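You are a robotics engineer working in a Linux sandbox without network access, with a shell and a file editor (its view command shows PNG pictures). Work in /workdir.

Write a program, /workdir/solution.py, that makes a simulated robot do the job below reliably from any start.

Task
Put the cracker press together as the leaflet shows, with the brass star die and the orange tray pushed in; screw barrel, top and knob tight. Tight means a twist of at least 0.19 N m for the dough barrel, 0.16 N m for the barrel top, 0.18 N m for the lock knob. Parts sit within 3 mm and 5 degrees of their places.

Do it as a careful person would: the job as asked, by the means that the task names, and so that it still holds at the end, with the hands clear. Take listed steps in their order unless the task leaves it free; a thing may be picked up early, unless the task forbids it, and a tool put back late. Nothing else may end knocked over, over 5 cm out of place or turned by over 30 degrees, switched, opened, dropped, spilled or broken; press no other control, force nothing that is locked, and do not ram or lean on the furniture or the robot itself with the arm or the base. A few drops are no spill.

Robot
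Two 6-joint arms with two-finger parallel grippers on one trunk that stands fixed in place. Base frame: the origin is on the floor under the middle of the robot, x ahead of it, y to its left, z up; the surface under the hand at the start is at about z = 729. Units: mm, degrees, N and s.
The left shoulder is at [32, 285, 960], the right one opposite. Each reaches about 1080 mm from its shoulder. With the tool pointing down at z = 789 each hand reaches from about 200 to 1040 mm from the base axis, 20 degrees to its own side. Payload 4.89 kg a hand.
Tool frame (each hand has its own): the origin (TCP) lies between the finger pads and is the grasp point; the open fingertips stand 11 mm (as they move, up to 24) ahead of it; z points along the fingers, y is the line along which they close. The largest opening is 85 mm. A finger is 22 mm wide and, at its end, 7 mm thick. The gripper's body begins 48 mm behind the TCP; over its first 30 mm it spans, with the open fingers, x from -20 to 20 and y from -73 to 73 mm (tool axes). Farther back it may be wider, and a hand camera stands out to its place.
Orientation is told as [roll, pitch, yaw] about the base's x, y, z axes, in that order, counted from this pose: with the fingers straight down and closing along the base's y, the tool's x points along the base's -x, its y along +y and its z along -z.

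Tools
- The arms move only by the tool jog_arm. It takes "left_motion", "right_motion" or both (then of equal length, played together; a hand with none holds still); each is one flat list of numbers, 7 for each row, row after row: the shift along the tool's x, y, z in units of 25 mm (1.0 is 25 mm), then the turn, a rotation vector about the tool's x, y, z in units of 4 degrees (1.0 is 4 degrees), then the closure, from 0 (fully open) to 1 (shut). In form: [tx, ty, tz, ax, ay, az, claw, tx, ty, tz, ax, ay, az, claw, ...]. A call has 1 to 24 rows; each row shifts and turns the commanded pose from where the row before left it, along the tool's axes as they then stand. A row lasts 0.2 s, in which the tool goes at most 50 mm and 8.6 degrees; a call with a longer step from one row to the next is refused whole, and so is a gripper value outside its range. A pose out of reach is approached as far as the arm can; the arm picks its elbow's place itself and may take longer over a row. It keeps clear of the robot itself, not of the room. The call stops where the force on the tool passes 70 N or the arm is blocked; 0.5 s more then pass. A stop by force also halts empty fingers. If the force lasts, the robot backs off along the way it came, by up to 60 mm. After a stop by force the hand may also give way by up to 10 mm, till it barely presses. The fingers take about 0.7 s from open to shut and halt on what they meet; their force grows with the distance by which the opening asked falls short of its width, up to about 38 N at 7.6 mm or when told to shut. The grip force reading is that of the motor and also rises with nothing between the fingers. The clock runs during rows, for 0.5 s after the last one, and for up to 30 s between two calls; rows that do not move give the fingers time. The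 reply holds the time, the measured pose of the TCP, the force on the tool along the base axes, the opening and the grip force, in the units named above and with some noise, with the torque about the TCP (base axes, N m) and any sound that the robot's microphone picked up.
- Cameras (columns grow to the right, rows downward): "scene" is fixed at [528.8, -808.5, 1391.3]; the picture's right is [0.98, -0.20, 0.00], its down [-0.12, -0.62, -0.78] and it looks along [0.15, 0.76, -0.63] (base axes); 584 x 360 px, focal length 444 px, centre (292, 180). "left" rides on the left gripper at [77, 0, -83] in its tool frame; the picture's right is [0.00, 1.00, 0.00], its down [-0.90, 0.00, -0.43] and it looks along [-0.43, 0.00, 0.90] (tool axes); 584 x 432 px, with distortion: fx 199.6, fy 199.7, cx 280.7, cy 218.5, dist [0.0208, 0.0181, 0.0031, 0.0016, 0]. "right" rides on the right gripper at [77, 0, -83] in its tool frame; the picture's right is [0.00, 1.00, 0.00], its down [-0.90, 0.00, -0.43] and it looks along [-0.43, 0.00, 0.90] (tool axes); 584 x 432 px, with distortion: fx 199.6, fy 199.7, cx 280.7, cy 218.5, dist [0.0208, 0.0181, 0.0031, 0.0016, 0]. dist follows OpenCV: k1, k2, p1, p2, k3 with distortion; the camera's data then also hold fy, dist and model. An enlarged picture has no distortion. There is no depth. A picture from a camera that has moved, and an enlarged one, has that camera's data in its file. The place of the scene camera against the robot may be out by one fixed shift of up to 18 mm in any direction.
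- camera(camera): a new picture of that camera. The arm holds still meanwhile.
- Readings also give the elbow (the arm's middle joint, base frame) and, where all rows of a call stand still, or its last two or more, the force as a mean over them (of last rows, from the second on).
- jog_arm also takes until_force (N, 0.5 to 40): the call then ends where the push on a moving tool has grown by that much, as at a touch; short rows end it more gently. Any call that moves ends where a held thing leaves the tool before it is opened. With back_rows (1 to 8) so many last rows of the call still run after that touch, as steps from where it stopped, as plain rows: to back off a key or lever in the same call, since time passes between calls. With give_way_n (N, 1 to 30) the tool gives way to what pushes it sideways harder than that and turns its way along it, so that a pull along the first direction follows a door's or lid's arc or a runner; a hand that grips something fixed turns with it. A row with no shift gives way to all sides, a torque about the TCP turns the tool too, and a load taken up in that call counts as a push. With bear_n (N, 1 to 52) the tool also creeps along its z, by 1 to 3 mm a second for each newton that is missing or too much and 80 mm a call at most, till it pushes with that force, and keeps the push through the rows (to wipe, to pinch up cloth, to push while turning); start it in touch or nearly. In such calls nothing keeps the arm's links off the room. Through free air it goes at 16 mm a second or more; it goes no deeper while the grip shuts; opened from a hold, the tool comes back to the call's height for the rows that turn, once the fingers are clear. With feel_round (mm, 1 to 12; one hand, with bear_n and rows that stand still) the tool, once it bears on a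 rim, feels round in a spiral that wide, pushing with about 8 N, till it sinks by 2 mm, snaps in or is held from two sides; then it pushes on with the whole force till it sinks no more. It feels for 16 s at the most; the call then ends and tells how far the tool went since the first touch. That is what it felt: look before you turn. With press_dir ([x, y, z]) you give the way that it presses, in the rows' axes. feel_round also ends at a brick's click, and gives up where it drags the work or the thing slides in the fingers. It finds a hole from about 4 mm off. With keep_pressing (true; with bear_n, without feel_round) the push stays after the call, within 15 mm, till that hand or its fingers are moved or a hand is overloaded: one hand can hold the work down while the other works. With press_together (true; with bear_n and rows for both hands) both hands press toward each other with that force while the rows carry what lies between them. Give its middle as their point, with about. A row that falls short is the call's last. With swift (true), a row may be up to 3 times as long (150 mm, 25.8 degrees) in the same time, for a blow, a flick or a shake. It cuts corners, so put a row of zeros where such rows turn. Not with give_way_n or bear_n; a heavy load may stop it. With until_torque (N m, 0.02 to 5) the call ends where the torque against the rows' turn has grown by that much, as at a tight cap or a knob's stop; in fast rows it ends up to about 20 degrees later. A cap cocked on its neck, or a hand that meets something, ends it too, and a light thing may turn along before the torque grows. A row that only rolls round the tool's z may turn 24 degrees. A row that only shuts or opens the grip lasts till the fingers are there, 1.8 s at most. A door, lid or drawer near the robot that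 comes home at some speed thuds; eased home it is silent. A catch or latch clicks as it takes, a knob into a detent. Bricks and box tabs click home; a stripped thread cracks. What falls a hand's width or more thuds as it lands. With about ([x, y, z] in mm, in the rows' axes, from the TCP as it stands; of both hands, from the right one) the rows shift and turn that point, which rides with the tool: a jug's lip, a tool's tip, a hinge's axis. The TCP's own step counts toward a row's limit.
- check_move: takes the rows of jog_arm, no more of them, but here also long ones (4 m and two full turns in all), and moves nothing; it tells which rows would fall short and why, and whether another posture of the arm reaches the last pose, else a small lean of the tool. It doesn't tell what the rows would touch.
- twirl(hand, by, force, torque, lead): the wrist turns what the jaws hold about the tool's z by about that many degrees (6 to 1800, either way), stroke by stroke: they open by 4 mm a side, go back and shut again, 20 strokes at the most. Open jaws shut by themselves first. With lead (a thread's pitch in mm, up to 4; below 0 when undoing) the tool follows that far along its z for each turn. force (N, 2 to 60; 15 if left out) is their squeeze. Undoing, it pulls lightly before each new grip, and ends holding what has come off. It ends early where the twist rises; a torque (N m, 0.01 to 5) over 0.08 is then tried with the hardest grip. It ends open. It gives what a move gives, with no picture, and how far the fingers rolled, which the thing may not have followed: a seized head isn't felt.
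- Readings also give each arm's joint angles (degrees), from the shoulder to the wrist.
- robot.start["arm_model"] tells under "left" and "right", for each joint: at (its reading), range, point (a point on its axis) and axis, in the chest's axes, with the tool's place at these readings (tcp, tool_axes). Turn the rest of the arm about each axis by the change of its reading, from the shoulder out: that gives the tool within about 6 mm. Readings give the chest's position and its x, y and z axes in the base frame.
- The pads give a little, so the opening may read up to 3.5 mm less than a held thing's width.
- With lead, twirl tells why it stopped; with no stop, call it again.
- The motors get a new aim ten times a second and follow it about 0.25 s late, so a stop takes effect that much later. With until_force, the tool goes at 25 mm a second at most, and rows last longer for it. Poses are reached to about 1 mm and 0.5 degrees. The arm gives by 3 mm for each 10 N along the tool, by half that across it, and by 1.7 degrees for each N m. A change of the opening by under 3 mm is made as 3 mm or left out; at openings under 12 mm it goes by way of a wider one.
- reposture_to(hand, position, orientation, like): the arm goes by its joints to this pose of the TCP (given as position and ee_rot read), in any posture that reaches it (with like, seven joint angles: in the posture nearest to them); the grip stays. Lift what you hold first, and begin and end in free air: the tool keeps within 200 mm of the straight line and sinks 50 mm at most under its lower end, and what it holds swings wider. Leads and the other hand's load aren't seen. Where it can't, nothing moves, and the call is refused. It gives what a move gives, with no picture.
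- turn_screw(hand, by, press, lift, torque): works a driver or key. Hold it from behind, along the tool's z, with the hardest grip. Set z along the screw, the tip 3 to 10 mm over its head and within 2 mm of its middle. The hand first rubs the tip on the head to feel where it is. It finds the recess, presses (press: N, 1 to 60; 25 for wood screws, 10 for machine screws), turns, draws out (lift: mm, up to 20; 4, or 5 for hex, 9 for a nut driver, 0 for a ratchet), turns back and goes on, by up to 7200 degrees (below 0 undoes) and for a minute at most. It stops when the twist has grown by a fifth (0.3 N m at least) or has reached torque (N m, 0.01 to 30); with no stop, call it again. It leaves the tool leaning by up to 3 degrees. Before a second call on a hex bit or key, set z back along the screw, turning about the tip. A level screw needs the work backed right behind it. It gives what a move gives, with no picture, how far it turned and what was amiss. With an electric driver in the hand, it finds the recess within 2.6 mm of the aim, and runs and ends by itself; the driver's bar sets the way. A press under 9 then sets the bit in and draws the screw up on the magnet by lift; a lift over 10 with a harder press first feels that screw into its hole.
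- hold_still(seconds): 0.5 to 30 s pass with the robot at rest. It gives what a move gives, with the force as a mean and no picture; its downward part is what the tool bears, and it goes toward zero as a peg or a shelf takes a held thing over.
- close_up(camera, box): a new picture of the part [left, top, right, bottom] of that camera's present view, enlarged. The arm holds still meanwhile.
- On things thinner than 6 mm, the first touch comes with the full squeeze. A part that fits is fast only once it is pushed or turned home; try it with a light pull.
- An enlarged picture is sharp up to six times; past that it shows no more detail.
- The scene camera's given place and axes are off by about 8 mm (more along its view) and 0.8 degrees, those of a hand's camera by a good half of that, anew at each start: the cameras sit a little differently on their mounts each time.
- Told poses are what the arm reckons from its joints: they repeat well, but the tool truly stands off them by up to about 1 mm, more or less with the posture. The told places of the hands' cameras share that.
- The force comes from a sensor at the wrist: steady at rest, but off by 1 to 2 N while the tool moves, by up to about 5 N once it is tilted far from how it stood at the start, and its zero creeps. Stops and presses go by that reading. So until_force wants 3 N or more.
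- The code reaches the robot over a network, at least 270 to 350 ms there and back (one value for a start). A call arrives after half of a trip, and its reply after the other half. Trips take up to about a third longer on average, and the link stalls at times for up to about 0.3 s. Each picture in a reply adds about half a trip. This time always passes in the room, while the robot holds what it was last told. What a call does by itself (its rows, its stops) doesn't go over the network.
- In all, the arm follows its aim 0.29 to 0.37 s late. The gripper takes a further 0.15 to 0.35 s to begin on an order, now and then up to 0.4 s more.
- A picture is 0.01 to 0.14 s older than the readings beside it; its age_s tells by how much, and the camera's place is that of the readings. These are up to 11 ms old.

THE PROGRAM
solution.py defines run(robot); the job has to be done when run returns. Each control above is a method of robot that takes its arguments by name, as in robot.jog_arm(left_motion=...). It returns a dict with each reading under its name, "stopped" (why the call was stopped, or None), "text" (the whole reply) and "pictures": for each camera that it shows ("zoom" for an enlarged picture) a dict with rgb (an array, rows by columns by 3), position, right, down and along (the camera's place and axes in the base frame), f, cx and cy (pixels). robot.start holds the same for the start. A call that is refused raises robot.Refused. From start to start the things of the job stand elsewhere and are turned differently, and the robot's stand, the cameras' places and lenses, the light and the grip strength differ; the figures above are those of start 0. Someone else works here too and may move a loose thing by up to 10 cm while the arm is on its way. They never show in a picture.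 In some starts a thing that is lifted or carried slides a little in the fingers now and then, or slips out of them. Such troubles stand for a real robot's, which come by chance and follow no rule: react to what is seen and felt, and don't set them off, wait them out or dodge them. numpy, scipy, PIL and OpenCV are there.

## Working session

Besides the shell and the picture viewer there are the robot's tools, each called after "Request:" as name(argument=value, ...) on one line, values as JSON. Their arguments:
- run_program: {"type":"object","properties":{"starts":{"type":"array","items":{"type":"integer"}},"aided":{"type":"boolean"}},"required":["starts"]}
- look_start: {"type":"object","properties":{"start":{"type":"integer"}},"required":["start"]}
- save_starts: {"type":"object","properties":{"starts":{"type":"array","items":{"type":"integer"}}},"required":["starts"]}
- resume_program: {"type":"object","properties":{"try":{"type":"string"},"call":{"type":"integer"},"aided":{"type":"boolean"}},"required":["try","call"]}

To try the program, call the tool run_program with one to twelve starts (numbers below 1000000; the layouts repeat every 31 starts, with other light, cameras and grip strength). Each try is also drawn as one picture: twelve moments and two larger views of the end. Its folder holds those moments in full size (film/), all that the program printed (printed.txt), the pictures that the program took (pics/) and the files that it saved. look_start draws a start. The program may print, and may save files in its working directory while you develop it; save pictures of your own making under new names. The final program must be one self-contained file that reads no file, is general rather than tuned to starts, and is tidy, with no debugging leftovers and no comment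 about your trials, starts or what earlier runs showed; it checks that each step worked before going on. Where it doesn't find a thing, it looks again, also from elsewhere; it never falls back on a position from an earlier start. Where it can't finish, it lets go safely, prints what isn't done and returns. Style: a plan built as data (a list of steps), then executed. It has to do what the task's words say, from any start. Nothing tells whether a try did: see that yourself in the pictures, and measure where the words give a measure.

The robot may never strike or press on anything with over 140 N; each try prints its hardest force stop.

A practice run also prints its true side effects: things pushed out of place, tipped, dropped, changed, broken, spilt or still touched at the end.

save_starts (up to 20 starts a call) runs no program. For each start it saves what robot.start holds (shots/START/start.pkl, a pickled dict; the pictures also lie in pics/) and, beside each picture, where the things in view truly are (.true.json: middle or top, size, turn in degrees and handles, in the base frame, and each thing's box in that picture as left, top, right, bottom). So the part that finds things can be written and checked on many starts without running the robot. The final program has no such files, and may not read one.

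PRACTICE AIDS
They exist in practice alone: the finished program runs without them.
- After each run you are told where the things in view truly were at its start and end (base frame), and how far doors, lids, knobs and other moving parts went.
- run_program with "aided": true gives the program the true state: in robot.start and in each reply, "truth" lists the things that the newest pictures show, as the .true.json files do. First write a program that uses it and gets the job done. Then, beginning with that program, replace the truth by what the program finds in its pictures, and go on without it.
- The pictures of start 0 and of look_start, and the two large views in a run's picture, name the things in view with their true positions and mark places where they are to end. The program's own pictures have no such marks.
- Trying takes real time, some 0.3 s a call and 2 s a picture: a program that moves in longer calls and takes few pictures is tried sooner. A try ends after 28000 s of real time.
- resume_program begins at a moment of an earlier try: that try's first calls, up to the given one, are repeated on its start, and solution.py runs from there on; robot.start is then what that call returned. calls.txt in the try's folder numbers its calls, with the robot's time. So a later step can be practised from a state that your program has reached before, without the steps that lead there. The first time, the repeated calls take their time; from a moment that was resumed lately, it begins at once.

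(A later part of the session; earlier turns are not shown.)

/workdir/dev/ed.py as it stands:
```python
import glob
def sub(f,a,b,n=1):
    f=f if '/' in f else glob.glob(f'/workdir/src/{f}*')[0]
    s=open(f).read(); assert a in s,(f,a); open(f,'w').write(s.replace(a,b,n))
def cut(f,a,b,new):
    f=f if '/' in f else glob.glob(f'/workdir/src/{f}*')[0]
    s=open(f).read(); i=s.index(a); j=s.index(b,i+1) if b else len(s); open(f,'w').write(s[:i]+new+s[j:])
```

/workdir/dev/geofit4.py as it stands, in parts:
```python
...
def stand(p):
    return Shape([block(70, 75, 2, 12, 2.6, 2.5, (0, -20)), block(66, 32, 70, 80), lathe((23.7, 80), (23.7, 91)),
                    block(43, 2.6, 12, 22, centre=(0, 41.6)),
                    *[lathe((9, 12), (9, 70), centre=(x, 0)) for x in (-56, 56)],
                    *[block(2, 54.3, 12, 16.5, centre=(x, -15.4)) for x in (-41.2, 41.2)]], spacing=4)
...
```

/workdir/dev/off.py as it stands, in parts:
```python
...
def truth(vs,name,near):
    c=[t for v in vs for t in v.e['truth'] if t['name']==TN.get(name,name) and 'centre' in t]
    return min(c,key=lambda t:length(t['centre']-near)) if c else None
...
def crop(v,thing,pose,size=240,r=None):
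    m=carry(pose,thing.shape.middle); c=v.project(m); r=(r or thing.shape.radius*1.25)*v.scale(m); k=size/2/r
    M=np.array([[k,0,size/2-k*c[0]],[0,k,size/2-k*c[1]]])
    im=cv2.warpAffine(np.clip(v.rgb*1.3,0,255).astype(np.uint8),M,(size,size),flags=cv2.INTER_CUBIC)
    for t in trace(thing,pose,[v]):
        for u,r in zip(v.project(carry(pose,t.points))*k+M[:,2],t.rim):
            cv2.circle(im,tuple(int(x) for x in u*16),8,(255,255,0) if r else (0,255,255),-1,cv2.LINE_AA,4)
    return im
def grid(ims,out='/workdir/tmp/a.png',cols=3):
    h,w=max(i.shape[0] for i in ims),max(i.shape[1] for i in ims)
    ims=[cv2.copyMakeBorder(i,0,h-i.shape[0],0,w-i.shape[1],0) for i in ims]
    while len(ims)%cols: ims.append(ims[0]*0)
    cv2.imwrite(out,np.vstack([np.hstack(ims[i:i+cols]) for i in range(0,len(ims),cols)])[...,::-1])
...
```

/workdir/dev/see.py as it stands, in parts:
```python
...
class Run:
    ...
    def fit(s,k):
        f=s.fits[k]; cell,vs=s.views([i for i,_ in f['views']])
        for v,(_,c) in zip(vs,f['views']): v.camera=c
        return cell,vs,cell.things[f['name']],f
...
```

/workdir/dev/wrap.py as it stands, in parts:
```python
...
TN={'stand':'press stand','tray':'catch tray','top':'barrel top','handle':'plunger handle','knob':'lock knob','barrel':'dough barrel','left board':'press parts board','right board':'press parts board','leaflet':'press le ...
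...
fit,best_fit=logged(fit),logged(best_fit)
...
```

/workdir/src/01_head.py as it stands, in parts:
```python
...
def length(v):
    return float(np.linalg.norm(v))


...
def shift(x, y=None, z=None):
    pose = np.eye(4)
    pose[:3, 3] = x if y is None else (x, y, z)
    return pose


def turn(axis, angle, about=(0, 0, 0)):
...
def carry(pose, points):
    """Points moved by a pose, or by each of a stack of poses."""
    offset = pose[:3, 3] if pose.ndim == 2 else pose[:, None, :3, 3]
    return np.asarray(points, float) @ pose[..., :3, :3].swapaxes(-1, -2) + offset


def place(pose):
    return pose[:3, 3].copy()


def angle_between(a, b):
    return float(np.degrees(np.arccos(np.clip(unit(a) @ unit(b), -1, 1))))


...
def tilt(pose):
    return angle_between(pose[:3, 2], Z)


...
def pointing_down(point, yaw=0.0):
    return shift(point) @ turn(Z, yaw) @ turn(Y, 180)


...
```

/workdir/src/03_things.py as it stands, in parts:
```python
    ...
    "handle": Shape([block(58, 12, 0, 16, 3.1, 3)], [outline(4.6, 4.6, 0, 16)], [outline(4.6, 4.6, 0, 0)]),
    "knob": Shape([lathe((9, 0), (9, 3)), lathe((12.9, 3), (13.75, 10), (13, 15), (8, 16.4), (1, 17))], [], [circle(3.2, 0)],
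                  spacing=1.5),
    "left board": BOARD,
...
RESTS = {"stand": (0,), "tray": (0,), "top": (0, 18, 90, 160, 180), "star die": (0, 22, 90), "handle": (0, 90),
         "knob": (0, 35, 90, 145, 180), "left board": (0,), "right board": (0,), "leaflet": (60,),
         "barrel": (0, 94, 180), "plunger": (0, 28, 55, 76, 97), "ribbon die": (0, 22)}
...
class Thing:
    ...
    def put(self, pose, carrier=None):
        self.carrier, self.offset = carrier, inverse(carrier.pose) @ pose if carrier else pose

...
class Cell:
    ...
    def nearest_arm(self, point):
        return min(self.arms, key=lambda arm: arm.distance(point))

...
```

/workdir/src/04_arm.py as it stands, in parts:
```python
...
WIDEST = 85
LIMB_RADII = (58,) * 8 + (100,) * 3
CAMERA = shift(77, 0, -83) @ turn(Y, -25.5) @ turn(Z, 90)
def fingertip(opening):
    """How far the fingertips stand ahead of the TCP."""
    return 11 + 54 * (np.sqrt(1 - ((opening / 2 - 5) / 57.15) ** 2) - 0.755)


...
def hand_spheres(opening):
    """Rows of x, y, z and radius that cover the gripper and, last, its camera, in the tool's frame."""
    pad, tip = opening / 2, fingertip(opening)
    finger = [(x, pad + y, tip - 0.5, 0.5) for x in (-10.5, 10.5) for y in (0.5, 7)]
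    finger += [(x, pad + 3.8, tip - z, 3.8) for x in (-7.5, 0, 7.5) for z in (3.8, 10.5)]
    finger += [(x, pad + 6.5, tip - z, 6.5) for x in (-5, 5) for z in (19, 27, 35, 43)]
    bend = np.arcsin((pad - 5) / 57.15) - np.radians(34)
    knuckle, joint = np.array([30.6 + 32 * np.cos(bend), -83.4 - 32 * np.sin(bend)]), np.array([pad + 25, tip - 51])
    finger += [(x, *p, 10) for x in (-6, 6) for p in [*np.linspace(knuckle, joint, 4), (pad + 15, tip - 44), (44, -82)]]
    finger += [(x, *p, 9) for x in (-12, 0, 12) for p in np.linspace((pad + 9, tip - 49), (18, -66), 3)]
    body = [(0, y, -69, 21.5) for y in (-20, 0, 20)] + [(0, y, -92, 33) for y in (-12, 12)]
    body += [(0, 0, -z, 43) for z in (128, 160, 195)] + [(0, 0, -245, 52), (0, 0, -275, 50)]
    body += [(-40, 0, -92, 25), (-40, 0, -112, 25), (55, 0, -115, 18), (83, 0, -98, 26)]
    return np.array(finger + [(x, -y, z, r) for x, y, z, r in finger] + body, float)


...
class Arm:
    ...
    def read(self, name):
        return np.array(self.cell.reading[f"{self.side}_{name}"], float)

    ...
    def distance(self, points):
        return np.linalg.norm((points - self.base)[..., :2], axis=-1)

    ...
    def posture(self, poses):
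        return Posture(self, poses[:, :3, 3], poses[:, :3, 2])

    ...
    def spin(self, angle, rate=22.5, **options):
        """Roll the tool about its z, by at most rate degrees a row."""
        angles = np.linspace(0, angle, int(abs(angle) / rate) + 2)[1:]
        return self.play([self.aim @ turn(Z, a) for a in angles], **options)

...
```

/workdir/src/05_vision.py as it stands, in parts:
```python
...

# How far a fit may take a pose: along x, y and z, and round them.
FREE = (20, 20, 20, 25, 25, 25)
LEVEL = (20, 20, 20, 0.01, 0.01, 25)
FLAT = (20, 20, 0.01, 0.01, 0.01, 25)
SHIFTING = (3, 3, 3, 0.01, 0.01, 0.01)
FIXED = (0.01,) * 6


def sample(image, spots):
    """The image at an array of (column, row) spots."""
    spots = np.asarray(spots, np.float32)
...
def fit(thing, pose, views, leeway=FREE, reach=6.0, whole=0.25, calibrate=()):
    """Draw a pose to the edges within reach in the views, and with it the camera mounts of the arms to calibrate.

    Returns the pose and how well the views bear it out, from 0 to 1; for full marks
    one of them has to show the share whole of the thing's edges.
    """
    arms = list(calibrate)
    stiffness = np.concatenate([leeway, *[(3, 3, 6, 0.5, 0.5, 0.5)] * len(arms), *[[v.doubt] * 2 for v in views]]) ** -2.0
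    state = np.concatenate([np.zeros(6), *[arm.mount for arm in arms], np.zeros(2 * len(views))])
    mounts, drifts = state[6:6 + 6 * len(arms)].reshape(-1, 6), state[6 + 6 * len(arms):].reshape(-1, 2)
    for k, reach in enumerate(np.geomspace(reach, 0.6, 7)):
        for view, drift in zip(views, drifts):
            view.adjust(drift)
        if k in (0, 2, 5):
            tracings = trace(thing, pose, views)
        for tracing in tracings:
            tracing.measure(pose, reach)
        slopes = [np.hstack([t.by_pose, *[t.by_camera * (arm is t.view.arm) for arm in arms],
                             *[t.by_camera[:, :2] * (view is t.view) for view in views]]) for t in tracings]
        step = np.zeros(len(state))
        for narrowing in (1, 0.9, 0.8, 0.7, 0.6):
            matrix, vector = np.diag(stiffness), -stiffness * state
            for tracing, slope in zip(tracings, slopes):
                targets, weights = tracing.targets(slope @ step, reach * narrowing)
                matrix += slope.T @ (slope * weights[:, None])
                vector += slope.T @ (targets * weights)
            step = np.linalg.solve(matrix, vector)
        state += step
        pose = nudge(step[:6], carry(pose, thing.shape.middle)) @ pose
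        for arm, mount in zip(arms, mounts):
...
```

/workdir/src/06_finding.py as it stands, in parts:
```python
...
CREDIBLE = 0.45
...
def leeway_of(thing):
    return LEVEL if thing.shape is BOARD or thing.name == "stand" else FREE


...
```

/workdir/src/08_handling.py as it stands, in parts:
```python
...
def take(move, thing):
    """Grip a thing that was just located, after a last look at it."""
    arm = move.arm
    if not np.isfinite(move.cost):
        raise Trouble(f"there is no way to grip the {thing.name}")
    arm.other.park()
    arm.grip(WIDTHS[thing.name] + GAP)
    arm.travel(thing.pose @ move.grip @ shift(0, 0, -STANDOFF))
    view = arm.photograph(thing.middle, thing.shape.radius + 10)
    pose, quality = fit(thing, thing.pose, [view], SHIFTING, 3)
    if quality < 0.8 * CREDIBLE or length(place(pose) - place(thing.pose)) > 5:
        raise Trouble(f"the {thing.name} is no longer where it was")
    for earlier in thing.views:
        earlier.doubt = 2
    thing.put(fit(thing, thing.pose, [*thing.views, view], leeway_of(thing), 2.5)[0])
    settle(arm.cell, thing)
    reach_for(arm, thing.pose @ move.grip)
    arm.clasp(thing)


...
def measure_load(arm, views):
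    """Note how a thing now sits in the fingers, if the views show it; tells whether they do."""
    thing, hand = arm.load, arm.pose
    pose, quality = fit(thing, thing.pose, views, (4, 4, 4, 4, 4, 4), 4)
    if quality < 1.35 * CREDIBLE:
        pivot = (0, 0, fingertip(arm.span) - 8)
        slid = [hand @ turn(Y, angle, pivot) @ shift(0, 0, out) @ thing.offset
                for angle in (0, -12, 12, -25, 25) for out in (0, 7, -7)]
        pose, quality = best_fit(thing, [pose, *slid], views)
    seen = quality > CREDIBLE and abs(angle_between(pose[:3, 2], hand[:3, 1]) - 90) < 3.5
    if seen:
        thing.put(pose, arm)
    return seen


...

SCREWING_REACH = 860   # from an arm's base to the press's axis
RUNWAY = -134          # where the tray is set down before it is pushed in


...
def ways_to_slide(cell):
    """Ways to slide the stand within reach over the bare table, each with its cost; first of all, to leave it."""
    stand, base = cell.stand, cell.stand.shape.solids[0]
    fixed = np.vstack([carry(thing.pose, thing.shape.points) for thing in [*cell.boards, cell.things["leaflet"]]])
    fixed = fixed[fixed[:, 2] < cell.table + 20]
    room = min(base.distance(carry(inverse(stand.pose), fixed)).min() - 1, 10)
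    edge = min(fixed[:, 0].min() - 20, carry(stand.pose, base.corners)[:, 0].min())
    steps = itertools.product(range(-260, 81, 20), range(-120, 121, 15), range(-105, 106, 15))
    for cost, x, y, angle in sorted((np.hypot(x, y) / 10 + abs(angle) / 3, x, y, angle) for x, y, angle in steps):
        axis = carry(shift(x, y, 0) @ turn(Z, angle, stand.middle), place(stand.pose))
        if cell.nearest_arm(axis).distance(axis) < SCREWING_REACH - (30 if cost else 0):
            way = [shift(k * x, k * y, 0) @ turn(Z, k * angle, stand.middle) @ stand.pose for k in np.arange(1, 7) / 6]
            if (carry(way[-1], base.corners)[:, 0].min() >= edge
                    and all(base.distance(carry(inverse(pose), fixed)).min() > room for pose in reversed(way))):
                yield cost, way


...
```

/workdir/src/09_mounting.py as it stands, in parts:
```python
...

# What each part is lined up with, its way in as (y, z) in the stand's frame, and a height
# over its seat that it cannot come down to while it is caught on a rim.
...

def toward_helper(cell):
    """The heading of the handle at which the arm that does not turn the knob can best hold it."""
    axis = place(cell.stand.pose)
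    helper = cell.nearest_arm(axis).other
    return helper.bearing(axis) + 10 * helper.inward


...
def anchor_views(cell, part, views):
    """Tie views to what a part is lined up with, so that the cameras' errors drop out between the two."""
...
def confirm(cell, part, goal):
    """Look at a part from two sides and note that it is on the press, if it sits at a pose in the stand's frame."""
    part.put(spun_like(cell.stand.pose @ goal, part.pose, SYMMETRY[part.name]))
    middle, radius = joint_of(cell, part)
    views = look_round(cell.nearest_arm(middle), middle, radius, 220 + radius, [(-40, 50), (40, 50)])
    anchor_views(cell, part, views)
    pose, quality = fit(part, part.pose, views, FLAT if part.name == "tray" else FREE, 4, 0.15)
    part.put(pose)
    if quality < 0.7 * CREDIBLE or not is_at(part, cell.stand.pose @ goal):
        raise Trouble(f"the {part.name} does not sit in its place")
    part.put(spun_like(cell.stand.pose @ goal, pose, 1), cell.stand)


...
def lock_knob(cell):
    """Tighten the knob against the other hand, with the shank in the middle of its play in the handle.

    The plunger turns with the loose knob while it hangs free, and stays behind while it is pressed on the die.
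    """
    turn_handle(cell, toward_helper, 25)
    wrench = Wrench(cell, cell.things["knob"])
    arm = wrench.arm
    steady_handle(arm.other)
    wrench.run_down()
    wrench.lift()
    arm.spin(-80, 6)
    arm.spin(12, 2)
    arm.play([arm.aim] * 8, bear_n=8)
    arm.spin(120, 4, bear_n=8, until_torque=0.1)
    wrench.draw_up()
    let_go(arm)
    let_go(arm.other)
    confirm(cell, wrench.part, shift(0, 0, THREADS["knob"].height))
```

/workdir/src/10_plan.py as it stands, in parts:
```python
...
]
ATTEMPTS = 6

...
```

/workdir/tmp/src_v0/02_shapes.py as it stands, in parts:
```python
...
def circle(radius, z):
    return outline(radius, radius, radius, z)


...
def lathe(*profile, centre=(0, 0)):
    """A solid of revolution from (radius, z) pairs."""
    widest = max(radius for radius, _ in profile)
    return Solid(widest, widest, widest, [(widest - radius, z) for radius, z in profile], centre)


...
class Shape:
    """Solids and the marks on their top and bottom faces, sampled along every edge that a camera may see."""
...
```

View /workdir/tmp/b.png

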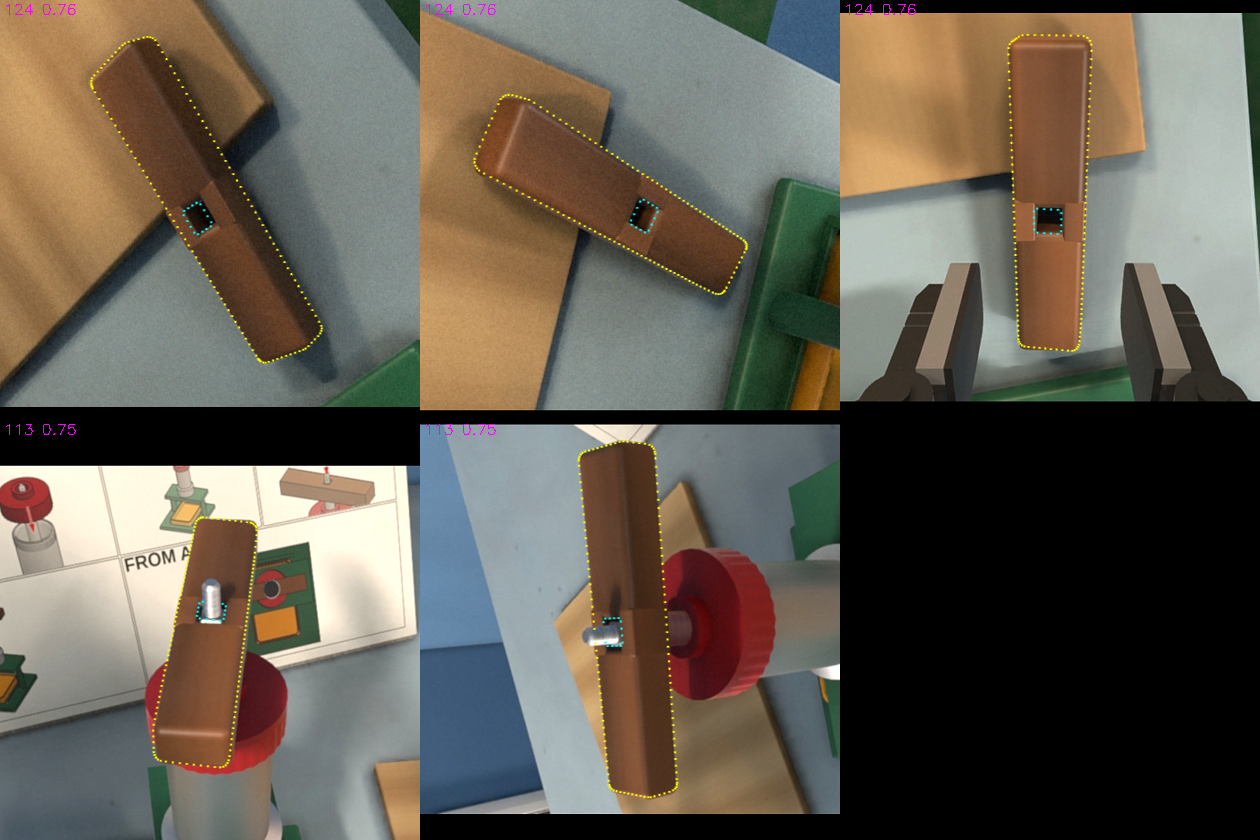

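View /workdir/tmp/a.png

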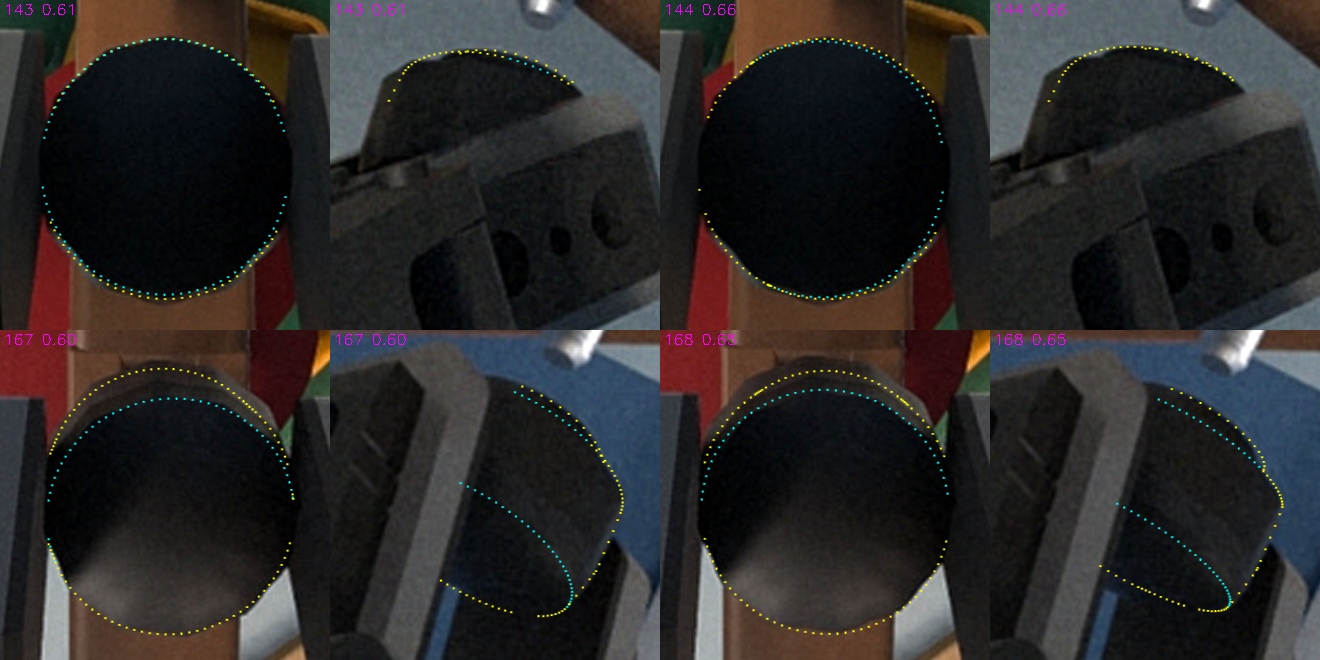

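```bash
cd /workdir && cat > dev/stat.py <<'E'
import re,glob,sys,collections,numpy as np
E=collections.defaultdict(list)
for pre in sys.argv[1:]:
  for f in glob.glob(f'/workdir/runs/{pre}*/log.txt'):
    prev=None
    for l in open(f):
        m=re.match(r'\s+#(\d+) (\S+) (.*?) q (\S+) \[(.*?)\] tilt (\S+) yaw (\S+) err \[(.*?)\] true tilt (\S+) yaw',l)
        if not m: prev=None; continue
        tag=m[2]+('2' if prev==(m[2],m[3]) else '1'); prev=(m[2],m[3])
        if float(m[4])<0.45 or m[9]=='None': continue
        t,tt=float(m[6]),float(m[9])
        if m[3] in('star die','handle'): t,tt=min(t,180-t),min(tt,180-tt)
        E[m[3],tag].append((abs(t-tt),np.linalg.norm([float(v) for v in m[8].split()]),float(m[4])))
for k in sorted(E):
    if k[1] in('pin_down2','take2','measure_load1','measure_load2','confirm1') and k[0]!='stand':
        a=np.array(E[k]); print(f'{k[0]:9s}{k[1]:14s} n {len(a):3d} tilt med {np.median(a[:,0]):.1f} top',np.sort(a[:,0])[-4:].round(1),f'pos med {np.median(a[:,1]):.1f} max {a[:,1].max():.1f} q med {np.median(a[:,2]):.2f} min {a[:,2].min():.2f}')
E
python dev/stat.py 038 039
```

```text
barrel   confirm1       n  30 tilt med 0.2 top [0.3 0.4 0.4 0.4] pos med 0.9 max 2.2 q med 0.79 min 0.73
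barrel   measure_load1  n  35 tilt med 0.3 top [0.9 1.  1.3 1.8] pos med 1.3 max 2.8 q med 0.73 min 0.45
barrel   measure_load2  n   2 tilt med 0.3 top [0.  0.6] pos med 0.7 max 0.8 q med 0.74 min 0.74
barrel   pin_down2      n  14 tilt med 0.4 top [0.4 0.4 0.5 0.7] pos med 0.9 max 2.3 q med 0.72 min 0.68
barrel   take2          n  21 tilt med 0.2 top [0.4 0.5 0.5 0.7] pos med 1.3 max 2.6 q med 0.73 min 0.67
handle   confirm1       n  14 tilt med 0.9 top [1.4 1.5 4.6 4.6] pos med 0.9 max 1.4 q med 0.82 min 0.75
handle   measure_load1  n  28 tilt med 0.5 top [0.8 0.9 1.  2.7] pos med 1.1 max 2.4 q med 0.84 min 0.54
handle   measure_load2  n   2 tilt med 0.2 top [0.2 0.3] pos med 1.9 max 2.2 q med 0.54 min 0.54
handle   pin_down2      n  13 tilt med 0.4 top [1.  1.4 1.6 1.9] pos med 0.9 max 1.6 q med 0.81 min 0.74
handle   take2          n  14 tilt med 0.5 top [1.5 2.  2.2 2.5] pos med 1.3 max 2.3 q med 0.84 min 0.76
knob     confirm1       n  23 tilt med 0.6 top [0.8 0.8 0.8 1. ] pos med 0.7 max 1.9 q med 0.75 min 0.71
knob     measure_load1  n  30 tilt med 0.7 top [2.3 2.5 2.7 2.8] pos med 1.1 max 3.9 q med 0.64 min 0.46
knob     measure_load2  n   8 tilt med 6.4 top [ 7.2  8.   8.  25.7] pos med 1.2 max 2.8 q med 0.62 min 0.60
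knob     pin_down2      n  11 tilt med 0.5 top [0.7 1.  1.2 1.4] pos med 1.5 max 2.2 q med 0.73 min 0.58
knob     take2          n  14 tilt med 0.6 top [0.9 1.  1.1 1.1] pos med 3.1 max 5.1 q med 0.75 min 0.62
plunger  confirm1       n  14 tilt med 0.3 top [0.4 0.5 0.5 0.5] pos med 0.6 max 1.4 q med 0.65 min 0.58
plunger  measure_load1  n  39 tilt med 0.3 top [0.6 0.6 0.6 0.7] pos med 1.6 max 3.3 q med 0.71 min 0.61
plunger  measure_load2  n   1 tilt med 0.1 top [0.1] pos med 3.2 max 3.2 q med 0.62 min 0.62
plunger  pin_down2      n  15 tilt med 0.1 top [0.4 0.4 0.5 1.1] pos med 1.0 max 2.3 q med 0.75 min 0.66
plunger  take2          n  24 tilt med 0.2 top [0.4 0.5 0.5 1.3] pos med 1.6 max 3.4 q med 0.77 min 0.63
star die confirm1       n  15 tilt med 0.3 top [0.3 0.4 0.4 0.4] pos med 0.7 max 1.5 q med 0.88 min 0.84
star die measure_load1  n  30 tilt med 0.4 top [0.6 0.7 0.8 0.8] pos med 1.3 max 2.3 q med 0.83 min 0.78
star die pin_down2      n  13 tilt med 0.4 top [0.5 0.5 0.5 0.5] pos med 0.6 max 1.1 q med 0.90 min 0.88
star die take2          n  19 tilt med 0.2 top [0.3 0.4 0.4 0.4] pos med 1.0 max 1.8 q med 0.91 min 0.88
top      confirm1       n  28 tilt med 0.2 top [0.3 0.3 0.3 0.5] pos med 1.1 max 2.7 q med 0.83 min 0.80
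top      measure_load1  n  28 tilt med 0.3 top [0.6 0.6 0.6 0.8] pos med 1.2 max 2.9 q med 0.81 min 0.68
top      pin_down2      n   9 tilt med 0.3 top [0.3 0.4 0.4 0.4] pos med 1.0 max 1.8 q med 0.88 min 0.87
top      take2          n  14 tilt med 0.3 top [0.4 0.4 0.4 0.5] pos med 1.2 max 2.3 q med 0.89 min 0.87
tray     confirm1       n  28 tilt med 0.0 top [1.1 1.6 2.9 3.2] pos med 1.1 max 3.9 q med 0.79 min 0.62
tray     measure_load1  n  39 tilt med 0.4 top [0.8 0.9 1.1 1.2] pos med 1.5 max 2.7 q med 0.80 min 0.67
tray     pin_down2      n  10 tilt med 0.6 top [0.6 0.8 0.8 1. ] pos med 0.7 max 1.4 q med 0.90 min 0.85
tray     take2          n  23 tilt med 0.4 top [ 0.7  0.7  1.1 12.9] pos med 1.1 max 7.9 q med 0.87 min 0.57
```

```bash
cd /workdir && for r in 124 129 134; do grep "confirm knob\|take knob" runs/039_start$r/log.txt | cut -c1-110; done; cat dev/off.py; cat dev/qs.py
```

```text
   #130 take knob q 0.65 [ 651.  -307.6   18.2] tilt 1.0 yaw -6.8 err [0.  0.4 2. ] true tilt 0 yaw 147.0
   #131 take knob q 0.62 [ 650.1 -307.7   19.9] tilt 0.3 yaw 2.8 err [-0.9  0.3  3.8] true tilt 0 yaw 147.0
   #137 confirm knob q 0.74 [ 811.2 -109.8  235.2] tilt 0.7 yaw 151.3 err [0.2 0.2 0. ] true tilt 0 yaw -74.0
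   #145 confirm knob q 0.76 [ 811.2 -110.   229.4] tilt 0.8 yaw 142.1 err [0.2 0.  0.2] true tilt 0 yaw 133.0
   #118 take knob q 0.80 [ 597.1 -304.    19.7] tilt 0.2 yaw -5.7 err [ 0.1 -1.   4.5] true tilt 0 yaw -120.0
   #119 take knob q 0.82 [ 596.8 -303.8   20.2] tilt 1.1 yaw -8.4 err [-0.2 -0.8  5. ] true tilt 0 yaw -120.0
   #125 confirm knob q 0.75 [ 748.6 -104.6  234.7] tilt 1.0 yaw 4.8 err [-0.4  0.4  0.5] true tilt 0 yaw -113.
   #139 confirm knob q 0.77 [ 749.5 -104.3  228.8] tilt 0.5 yaw 2.8 err [-0.5  0.7  0.6] true tilt 0 yaw 155.0
   #118 take knob q 0.81 [681.  -51.5  10.2] tilt 0.5 yaw -3.8 err [-0.  -0.5  1.8] true tilt 0 yaw -131.0
   #119 take knob q 0.79 [680.6 -51.5  11.4] tilt 0.8 yaw -6.6 err [-0.4 -0.5  3. ] true tilt 0 yaw -131.0
   #127 confirm knob q 0.71 [811.6  62.  235.2] tilt 0.8 yaw -166.6 err [ 0.6 -0.  -0.2] true tilt 0 yaw 53.0
   #141 confirm knob q 0.74 [811.8  61.6 229.5] tilt 0.4 yaw -164.9 err [-0.2 -0.4  0.1] true tilt 0 yaw -132.
import pickle,glob,time,sys,os
os.environ.setdefault('OMP_NUM_THREADS','1'); os.environ.setdefault('OPENBLAS_NUM_THREADS','1')
for f in sorted(glob.glob('/workdir/src/[01]*.py')): exec(compile(open(f).read(),f,'exec'))
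np.set_printoptions(precision=2,suppress=True,linewidth=200)
TN={'stand':'press stand','tray':'catch tray','top':'barrel top','handle':'plunger handle','knob':'lock knob','barrel':'dough barrel','left board':'press parts board','right board':'press parts board','leaflet':'press leaflet'}
class Fake:
    def __init__(s,r): s.start=dict(r,pictures={})
def load(s):
    L=pickle.load(open(glob.glob(f'/workdir/runs/02[56]_start{s}/log.pkl')[0] if isinstance(s,int) else s,'rb'))
    cell=Cell(Fake(L[0]['reading'])); vs=[]
    for e in L:
        cell.reading=e['reading']; v=View(e['pic'],cell.arms[e['side']=='right']); v.rgb=np.asarray(e['pic']['rgb']); v.e=e; vs.append(v)
    return cell,vs
def truth(vs,name,near):
    c=[t for v in vs for t in v.e['truth'] if t['name']==TN.get(name,name) and 'centre' in t]
    return min(c,key=lambda t:length(t['centre']-near)) if c else None
def overlay(v,items,gain=1.3):
    im=np.clip(v.rgb*gain,0,255).astype(np.uint8)
    for thing,pose in items:
        for t in trace(thing,pose,[v]):
            for u,r in zip(v.project(carry(pose,t.points)),t.rim):
                cv2.circle(im,tuple(int(x) for x in u*16),8,(255,255,0) if r else (0,255,255),-1,cv2.LINE_AA,4)
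    return im
def crop(v,thing,pose,size=240,r=None):
    m=carry(pose,thing.shape.middle); c=v.project(m); r=(r or thing.shape.radius*1.25)*v.scale(m); k=size/2/r
    M=np.array([[k,0,size/2-k*c[0]],[0,k,size/2-k*c[1]]])
    im=cv2.warpAffine(np.clip(v.rgb*1.3,0,255).astype(np.uint8),M,(size,size),flags=cv2.INTER_CUBIC)
    for t in trace(thing,pose,[v]):
        for u,r in zip(v.project(carry(pose,t.points))*k+M[:,2],t.rim):
            cv2.circle(im,tuple(int(x) for x in u*16),8,(255,255,0) if r else (0,255,255),-1,cv2.LINE_AA,4)
    return im
def grid(ims,out='/workdir/tmp/a.png',cols=3):
    h,w=max(i.shape[0] for i in ims),max(i.shape[1] for i in ims)
    ims=[cv2.copyMakeBorder(i,0,h-i.shape[0],0,w-i.shape[1],0) for i in ims]
    while len(ims)%cols: ims.append(ims[0]*0)
    cv2.imwrite(out,np.vstack([np.hstack(ims[i:i+cols]) for i in range(0,len(ims),cols)])[...,::-1])
def prep(s,upto=None):
    cell,vs=load(s); sv=vs[:8]+vs[13:21]; cv=vs[8:13]+vs[21:]
    f=f'/workdir/tmp/prep{s}.pkl'
    if os.path.exists(f):
        D=pickle.load(open(f,'rb'))
        for a,m,c in zip(cell.arms,D['m'],D['c']): a.mount,a.cast=m,c
        for n,p in D['p'].items():
            if n==upto: break
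            cell.things[n].put(p)
        cell.table=D['p']['stand'][2,3]
        for v in vs: v.adjust(np.zeros(2))
        return cell,sv,cv
    st=cell.things['stand']
    pose,q=search(st,sv,(520,-480),(1080,600),LEVEL)
    pose,q=fit(st,pose,vs,LEVEL,10,cell.arms); pose,q=fit(st,pose,vs,LEVEL,3,cell.arms); st.pose=pose; cell.table=pose[2,3]
    for arm in cell.arms:
        g=np.vstack([v.tones[::8,::8].reshape(-1,3) for v in vs if v.arm is arm]); g=g[vs[0].likeness('table',g+vs[0].arm.cast)>0.2]
        arm.cast=(np.median(g,0)-TINTS['table'][0])*(0,1,1)
    for n,th in cell.things.items():
        if n=='stand': continue
        lo,hi=[520,-480],[1080,600]
        if n=='left board': lo[1]=st.middle[1]
        if n=='right board': hi[1]=st.middle[1]
        if n=='leaflet': lo,hi=(980,st.middle[1]-150),(1150,st.middle[1]+150)
        th.pose,q=search(th,sv,lo,hi,LEVEL if 'board' in n else FREE)
    pickle.dump(dict(m=[a.mount for a in cell.arms],c=[a.cast for a in cell.arms],p={n:t.pose for n,t in cell.things.items()}),open(f,'wb'))
    return prep(s,upto)
# qualities and errors of the fits, by caller and thing
import re,sys,glob,collections,numpy as np
S=collections.defaultdict(list)
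for r in sys.argv[1:]:
  for f in glob.glob(f'/workdir/runs/{r}*/log.txt'):
    for l in open(f):
        m=re.match(r' +#\d+ (\w+) (.*) q ([\d.]+) .* err \[(.*?)\]',l)
        if m: S[m[1],m[2]].append([float(m[3]),*map(float,m[4].split())])
for k,v in sorted(S.items()):
    if k[0] in('search','calibrate'): continue
    v=np.array(v); e=np.linalg.norm(v[:,1:],axis=1); g=v[e<4]; b=v[e>=4]
    if len(g): print(*k,len(g),'q',np.percentile(g[:,0],[0,50]).round(2),'xy %.1f'%np.hypot(g[:,1],g[:,2]).max(),'z',np.percentile(g[:,3],[0,50,100]).round(1),*(['bad',len(b),b[:,0].max()] if len(b) else []))
```

```bash
cd /workdir && cat > tmp/t.py <<'E'
__name__='x'
exec(open('/workdir/dev/see.py').read())
ims=[]
for r,ks in (('039_start124',(131,145)),('039_start129',(119,139))):
    R=Run(r)
    for k in ks:
        cell,vs,th,f=R.fit(k)
        for v in vs[-2:]:
            v.rgb=(255*(v.rgb/255)**0.55).astype(np.uint8)
            ims.append(crop(v,th,f['pose'],340,19))
grid(ims,cols=4)
E
python tmp/t.py
```

```text
(no output)
```

View /workdir/tmp/a.png

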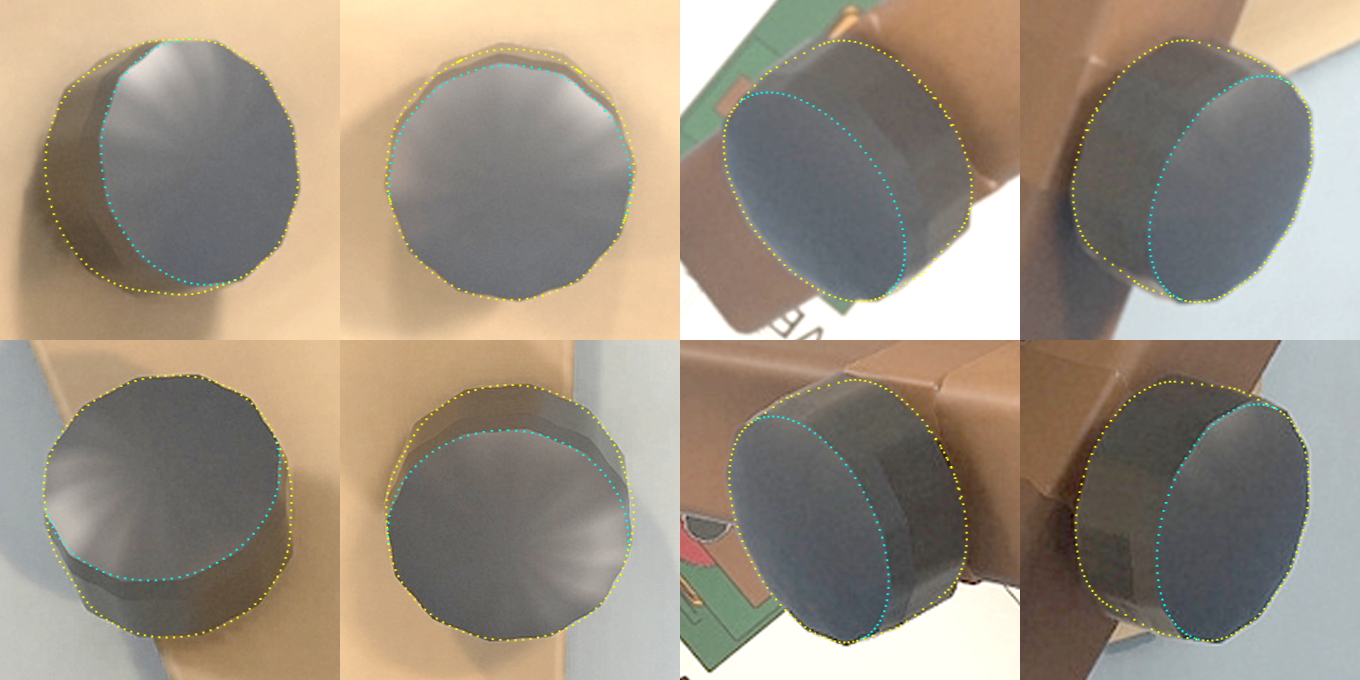

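```bash
cd /workdir && nproc && cat > tmp/t.py <<'E'
__name__='x'
exec(open('/workdir/dev/see.py').read())
C=[]
for r in sorted(glob.glob('runs/039_*')):
    R=Run(r[5:])
    for k,f in enumerate(R.fits):
        if f['name']=='knob' and f['q']>0.55 and (f['tag']=='confirm' or f['tag']=='take' and len(f['views'])==3):
            cell,vs,th,f=R.fit(k)
            if f['tag']=='take':
                for v in vs[:2]: v.doubt=2
            t=vs[-1].truth['lock knob']
            C.append((th,f,vs,np.array(t['centre']),t['tilt']))
def ev(p):
    sh=Shape([lathe((9,0),(9,p[4])),lathe((p[0],p[4]),(p[0],p[1]),(p[2],p[3]),(8,16.4),(1,17))],[],[circle(3.2,0)],spacing=1.5)
    o=[]
    for th,f,vs,c,tl in C:
        th.shape=sh; pose,q=fit(th,f['pose'],vs,FREE,2); o.append((f['tag']=='take',q,(carry(pose,sh.middle)-c)[2],abs(tilt(pose)-tl)))
    o=np.array(o); print(p,'take',o[o[:,0]==1,1:].mean(0),'conf',o[o[:,0]==0,1:].mean(0),flush=True)
for p in [(13.75,12,13,15,3),(13.75,12,13.3,15,3),(13.9,12,13.3,15,3),(13.9,12,13.1,15,3),(13.9,12,13.1,15,4),(13.75,12,13.1,15,4),(13.9,12,13.1,14.5,3.5),(13.9,12,13.1,15.5,3.5),(13.9,12,12.8,15,3.5)]: ev(p)
E
python tmp/t.py
```

```text
2
(13.75, 12, 13, 15, 3) take [0.73 0.77 1.8 ] conf [0.74 0.34 2.13]
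(13.75, 12, 13.3, 15, 3) take [ 0.76 -0.68  0.43] conf [ 0.75 -0.06  2.01]
(13.9, 12, 13.3, 15, 3) take [ 0.75 -1.41  0.79] conf [ 0.73 -0.07  2.89]
(13.9, 12, 13.1, 15, 3) take [ 0.72 -0.49  1.77] conf [0.73 0.17 2.79]
(13.9, 12, 13.1, 15, 4) take [0.75 0.5  0.88] conf [0.79 0.11 0.42]
(13.75, 12, 13.1, 15, 4) take [0.77 1.32 0.57] conf [0.79 0.22 0.52]
(13.9, 12, 13.1, 14.5, 3.5) take [0.74 0.84 0.9 ] conf [0.8  0.58 0.45]
(13.9, 12, 13.1, 15.5, 3.5) take [ 0.73 -0.91  1.76] conf [ 0.74 -0.29  2.8 ]
(13.9, 12, 12.8, 15, 3.5) take [0.7  0.62 2.79] conf [0.75 0.31 0.73]
```

```bash
cd /workdir && sed -i 's/^for p in .*/for p in [(13.75,12,13.3,15,4),(13.75,12,13.3,15,3.6),(13.8,12,13.3,15,4),(13.75,12,13.4,15,4),(13.75,12.5,13.3,15,4),(13.75,11.5,13.3,15,4),(13.75,12,13.3,14.7,3.8),(13.8,12,13.3,14.7,3.7)]: ev(p)/' tmp/t.py && python tmp/t.py
```

```text
(13.75, 12, 13.3, 15, 4) take [0.78 0.25 0.49] conf [0.79 0.03 0.3 ]
(13.75, 12, 13.3, 15, 3.6) take [ 0.78 -0.16  0.4 ] conf [ 0.79 -0.03  0.7 ]
(13.8, 12, 13.3, 15, 4) take [0.78 0.01 0.39] conf [ 0.8  -0.01  0.31]
(13.75, 12, 13.4, 15, 4) take [ 0.78 -0.32  0.79] conf [ 0.79 -0.07  0.55]
(13.75, 12.5, 13.3, 15, 4) take [0.78 0.15 0.43] conf [0.79 0.02 0.3 ]
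(13.75, 11.5, 13.3, 15, 4) take [0.78 0.33 0.48] conf [0.79 0.04 0.3 ]
(13.75, 12, 13.3, 14.7, 3.8) take [0.78 0.63 0.47] conf [0.79 0.34 0.29]
(13.8, 12, 13.3, 14.7, 3.7) take [0.78 0.28 0.39] conf [0.8  0.3  0.31]
```

```bash
cd /workdir && cat > tmp/e.py <<'E'
exec(open('/workdir/dev/ed.py').read())
sub('03','''Shape([lathe((9, 0), (9, 3)), lathe((12.9, 3), (13.75, 10), (13, 15), (8, 16.4), (1, 17))], [], [circle(3.2, 0)],
                  spacing=1.5)''','''Shape([lathe((9, 0), (9, 4)), lathe((13.8, 4), (13.8, 12), (13.3, 15), (8, 16.4), (1, 17))],
                  [], [circle(3.2, 0)], spacing=1.5)''')
sub('03','"knob": (0, 35, 90, 145, 180)','"knob": (0, 40, 90, 145, 180)')
sub('04','LIMB_RADII = (58,) * 8','LIMB_RADII = (72,) * 8')
sub('04','(0, 0, -245, 52), (0, 0, -275, 50)','(0, 0, -245, 60), (0, 0, -275, 58)')
sub('05','''# How far a fit may take a pose: along x, y and z, and round them.
''','''# How far a fit may take a pose: along x, y and z, and round them; for a carried thing, in its carrier's axes.
''')
sub('05','''FIXED = (0.01,) * 6
''','''FIXED = (0.01,) * 6
SETTLED = (20, 20, 20, 0.3, 0.3, 1)
HELD = (4, 4, 4, 0.5, 1.5, 0.5)
SLIDING = (20, 4, 20, 0.5, 25, 0.5)
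''')
sub('05','''    stiffness = np.concatenate([leeway, *[(3, 3, 6, 0.5, 0.5, 0.5)] * len(arms), *[[v.doubt] * 2 for v in views]]) ** -2.0
''','''    leeway = np.concatenate([leeway, *[(3, 3, 6, 0.5, 0.5, 0.5)] * len(arms), *[[view.doubt] * 2 for view in views]])
    stiffness = np.diag(leeway ** -2.0)
    if thing.carrier:
        axes = np.kron(np.eye(2), thing.carrier.pose[:3, :3])
        stiffness[:6, :6] = axes @ stiffness[:6, :6] @ axes.T
''')
sub('05','matrix, vector = np.diag(stiffness), -stiffness * state','matrix, vector = stiffness.copy(), -stiffness @ state')
sub('08','''    thing.put(fit(thing, thing.pose, [*thing.views, view], leeway_of(thing), 2.5)[0])
''','''    thing.put(fit(thing, thing.pose, [*thing.views, view], np.minimum(leeway_of(thing), SETTLED), 2.5)[0])
''')
cut('08','    pose, quality = fit(thing, thing.pose, views, (4, 4, 4, 4, 4, 4), 4)','    if seen:','''    pose, quality = fit(thing, thing.pose, views, HELD, 4)
    if quality < 1.35 * CREDIBLE:
        pivot = (0, 0, fingertip(arm.span) - 8)
        slid = [hand @ turn(Y, angle, pivot) @ shift(0, 0, out) @ thing.offset
                for angle in (0, -12, 12, -25, 25) for out in (0, 7, -7)]
        rival = best_fit(thing, [pose, *slid], views, SLIDING)
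        if rival[1] > quality + 0.06:
            pose, quality = rival
    seen = quality > CREDIBLE and abs(angle_between(pose[:3, 2], hand[:3, 1]) - 90) < 3.5
''')
sub('08','''SCREWING_REACH = 860   # from an arm's base to the press's axis
RUNWAY = -134          # where the tray is set down before it is pushed in
''','''HEADROOM = 295   # the greatest height at which a hand stands upright over the press
RUNWAY = -134    # where the tray is set down before it is pushed in
''')
sub('08','''        axis = carry(shift(x, y, 0) @ turn(Z, angle, stand.middle), place(stand.pose))
        if cell.nearest_arm(axis).distance(axis) < SCREWING_REACH - (30 if cost else 0):
''','''        over = carry(shift(x, y, HEADROOM) @ turn(Z, angle, stand.middle), place(stand.pose))
        if cell.nearest_arm(over).posture(pointing_down(over)[None]).stretch < (0.958 if cost else bearable):
''')
sub('08','''    steps = itertools.product(range(-260''','''    bearable = 0.984 if cell.things["tray"].carrier is stand else 0.978
    steps = itertools.product(range(-260''')
cut('09',"# What each part is lined up with","def toward_helper",'''# What each part is lined up with, its way in as (y, z) in the stand's frame, a height over its seat
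# that it cannot come down to while it is caught on a rim, and how its pose may be measured once it is in.
Fitting = collections.namedtuple("Fitting", "base path slack leeway")
FITTINGS = {
    "tray": Fitting("stand", [(RUNWAY, 105), (RUNWAY, 28), (RUNWAY, 12), (-19, 12)], 2.5, FLAT),
    "star die": Fitting("stand", [(0, 130), (0, 104), (0, 88)], 2.1, FREE),
    "barrel": Fitting("stand", [(0, 140), (0, 113), (0, 85.4)], 2.8, FREE),
    "plunger": Fitting("barrel", [(0, 215), (0, 194), (0, 102)], 5, FREE),
    "top": Fitting("barrel", [(0, 255), (0, 242), (0, 173.8)], 3.5, FREE),
    "handle": Fitting("top", [(0, 255), (0, 242), (0, 205.5)], 4, LEVEL),
    "knob": Fitting("top", [(0, 255), (0, 242), (0, 227.5)], 2.8, FREE),
}


''')
sub('09','FLAT if part.name == "tray" else FREE','FITTINGS[part.name].leeway')
sub('09','arm.spin(12, 2)','arm.spin(10, 2)')
sub('10','ATTEMPTS = 6','ATTEMPTS = 8')
E
python tmp/e.py && cat dev/mc.py && cat > dev/ml.py <<'E'
__name__='x'
exec(open('/workdir/dev/see.py').read())
import collections
S=collections.defaultdict(list)
for pre in sys.argv[1:]:
 for r in sorted(glob.glob(f'runs/{pre}*')):
    R=Run(r[5:])
    for k,f in enumerate(R.fits):
        if f['tag']=='measure_load' and R.fits[k-1]['tag']!='measure_load':
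            cell,vs,th,f=R.fit(k); arm=th.carrier
            t=vs[-1].truth[TN.get(th.name,th.name)]
            try:
                if len(vs)==2: anchor_views(cell,th,vs)
            except Trouble: continue
            seen=measure_load(arm,vs); e=th.middle-t['centre']; tl=tilt(th.pose); dt=min(abs(tl-t['tilt']),abs(180-tl-t['tilt']))
            S[th.name].append((length(e),dt))
            if not seen or length(e)>3.3 or dt>1.8: print(r,k,th.name,seen,e,tl,t['tilt'],f['q'])
for k,v in S.items(): print(k,np.median(v,0),np.max(v,0))
E
python dev/ml.py 039 038
```

```text
# Monte-Carlo of re-gripping dropped parts
exec(open('/workdir/dev/off.py').read())
import multiprocessing as mp
TILTS={'tray':(0,180),'star die':(0,90),'barrel':(94,),'plunger':(97,),'top':(0,90,160,180),'handle':(0,90),'knob':(0,90,180)}
if 'P' in os.environ: TILTS={n:(t if n in os.environ['P'].split(',') else ()) for n,t in TILTS.items()}
def scene(s):
    cell,sv,cv=prep(s+93); cell.left_wall=max(520,cell.things['left board'].middle[1]+370); T=cell.things; st=cell.stand
    if s==8: T['ribbon die'].put(None)
    [settle(cell,b) for b in cell.boards]
    for k in range(8):
        way,cl=plan_slide(cell)
        if cl: th=cl[0]; th.put(best_stopover(cell,th,resting_costs(cell,th,th.pose),avoid=carry(way[-1],(0,RUNWAY,0))).goal)
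        else: st.put(way[-1]); break
    return cell
def job(s):
    cell=scene(s); T=cell.things; st=cell.stand; rng=np.random.default_rng(s); out=[]
    for n in FITTINGS:
        p=T[n]; path=path_of(cell,p); leaves=grip_costs(cell,p,path); home=p.middle
        for t in TILTS[n]*int(os.environ.get('N',2)):
            for _ in range(200):
                m=home+rng.uniform(0,1)**2*(place(st.pose)-home)+rng.normal(0,60 if t in(90,94,97) and n!='handle' else 25,3)
                pose=shift(m[0],m[1],0)@turn(Z,rng.uniform(0,360))@turn(X,t)@shift(-p.shape.middle)
                on=any((np.abs(carry(inverse(b.pose),m))[:2]<(100,140)).all() for b in cell.boards)
                pose[2,3]+=cell.table+8*on-carry(pose,p.shape.points)[:,2].min()
                if cell.clearance(carry(pose,p.shape.points),0,[p])>-1: break
            p.put(pose); o=''; ok=False
            for k in range(4):
                settle(cell,p); takes=resting_costs(cell,p,p.pose); m=best_move(cell,p,takes,leaves,path[-1])
                d=best_stopover(cell,p,takes,leaves) if m.cost>40 else m
                f=lambda m:f' {m.arm.side[0]}{angle_between(m.grip[:3,2],-Z):.0f}/{m.cost:.0f}'
                if d.cost+25>m.cost: o+=f(m); ok=True; break
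                if d.cost==np.inf:
                    near=min((th.shape.distance(carry(inverse(th.pose)@p.pose,p.shape.points)).min(),th.name) for th in cell.obstacles([p]+(cell.boards if on else [])))
                    o+=f' FAIL takes {np.isfinite(takes).sum()} d{cell.nearest_arm(p.middle).distance(p.middle):.0f} on{on:d} near {near[1]} {near[0]:.0f}'; break
                o+=f(d)+f'>t{tilt(d.goal):.0f}'; p.put(d.goal)
            out.append((n,t,ok,s,o))
        p.put(path[-1] if n not in THREADS else st.pose@shift(0,0,THREADS[n].height),st)
    return out
if __name__=='__main__':
    R=sum(mp.Pool().map(job,range(16),1),[])
    for n in TILTS:
        for t in TILTS[n]:
            r=[x for x in R if x[:2]==(n,t)]; bad=[x for x in r if not x[2]]
            print(n,t,f'{len(bad)}/{len(r)} fail; ok e.g.',[x[4] for x in r if x[2]][:2])
            for x in bad[:int(os.environ.get('B',4))]: print('     ',*x[3:])
runs/039_start124 79 plunger True [-1.77  0.1   2.84] 0.11713281666051435 0 0.6930964275366027
runs/039_start125 126 handle False [ 0.2  -0.01  1.28] 0.2047202574692131 6 0.5384386549530998
runs/039_start125 129 handle False [0.3  0.08 1.88] 0.2047202574692131 6 0.5354738704197115
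runs/039_start135 133 handle True [ 0.12 -0.15  1.14] 0.08792878423563007 2 0.833726867121913
tray [1.54 0.38] [2.63 0.93]
star die [1.3  0.23] [2.37 0.82]
barrel [1.23 0.22] [2.82 1.53]
plunger [1.55 0.28] [3.35 0.75]
top [1.22 0.26] [2.89 0.8 ]
handle [1.11 0.41] [2.32 5.8 ]
knob [1.16 0.6 ] [2.38 1.67]
```

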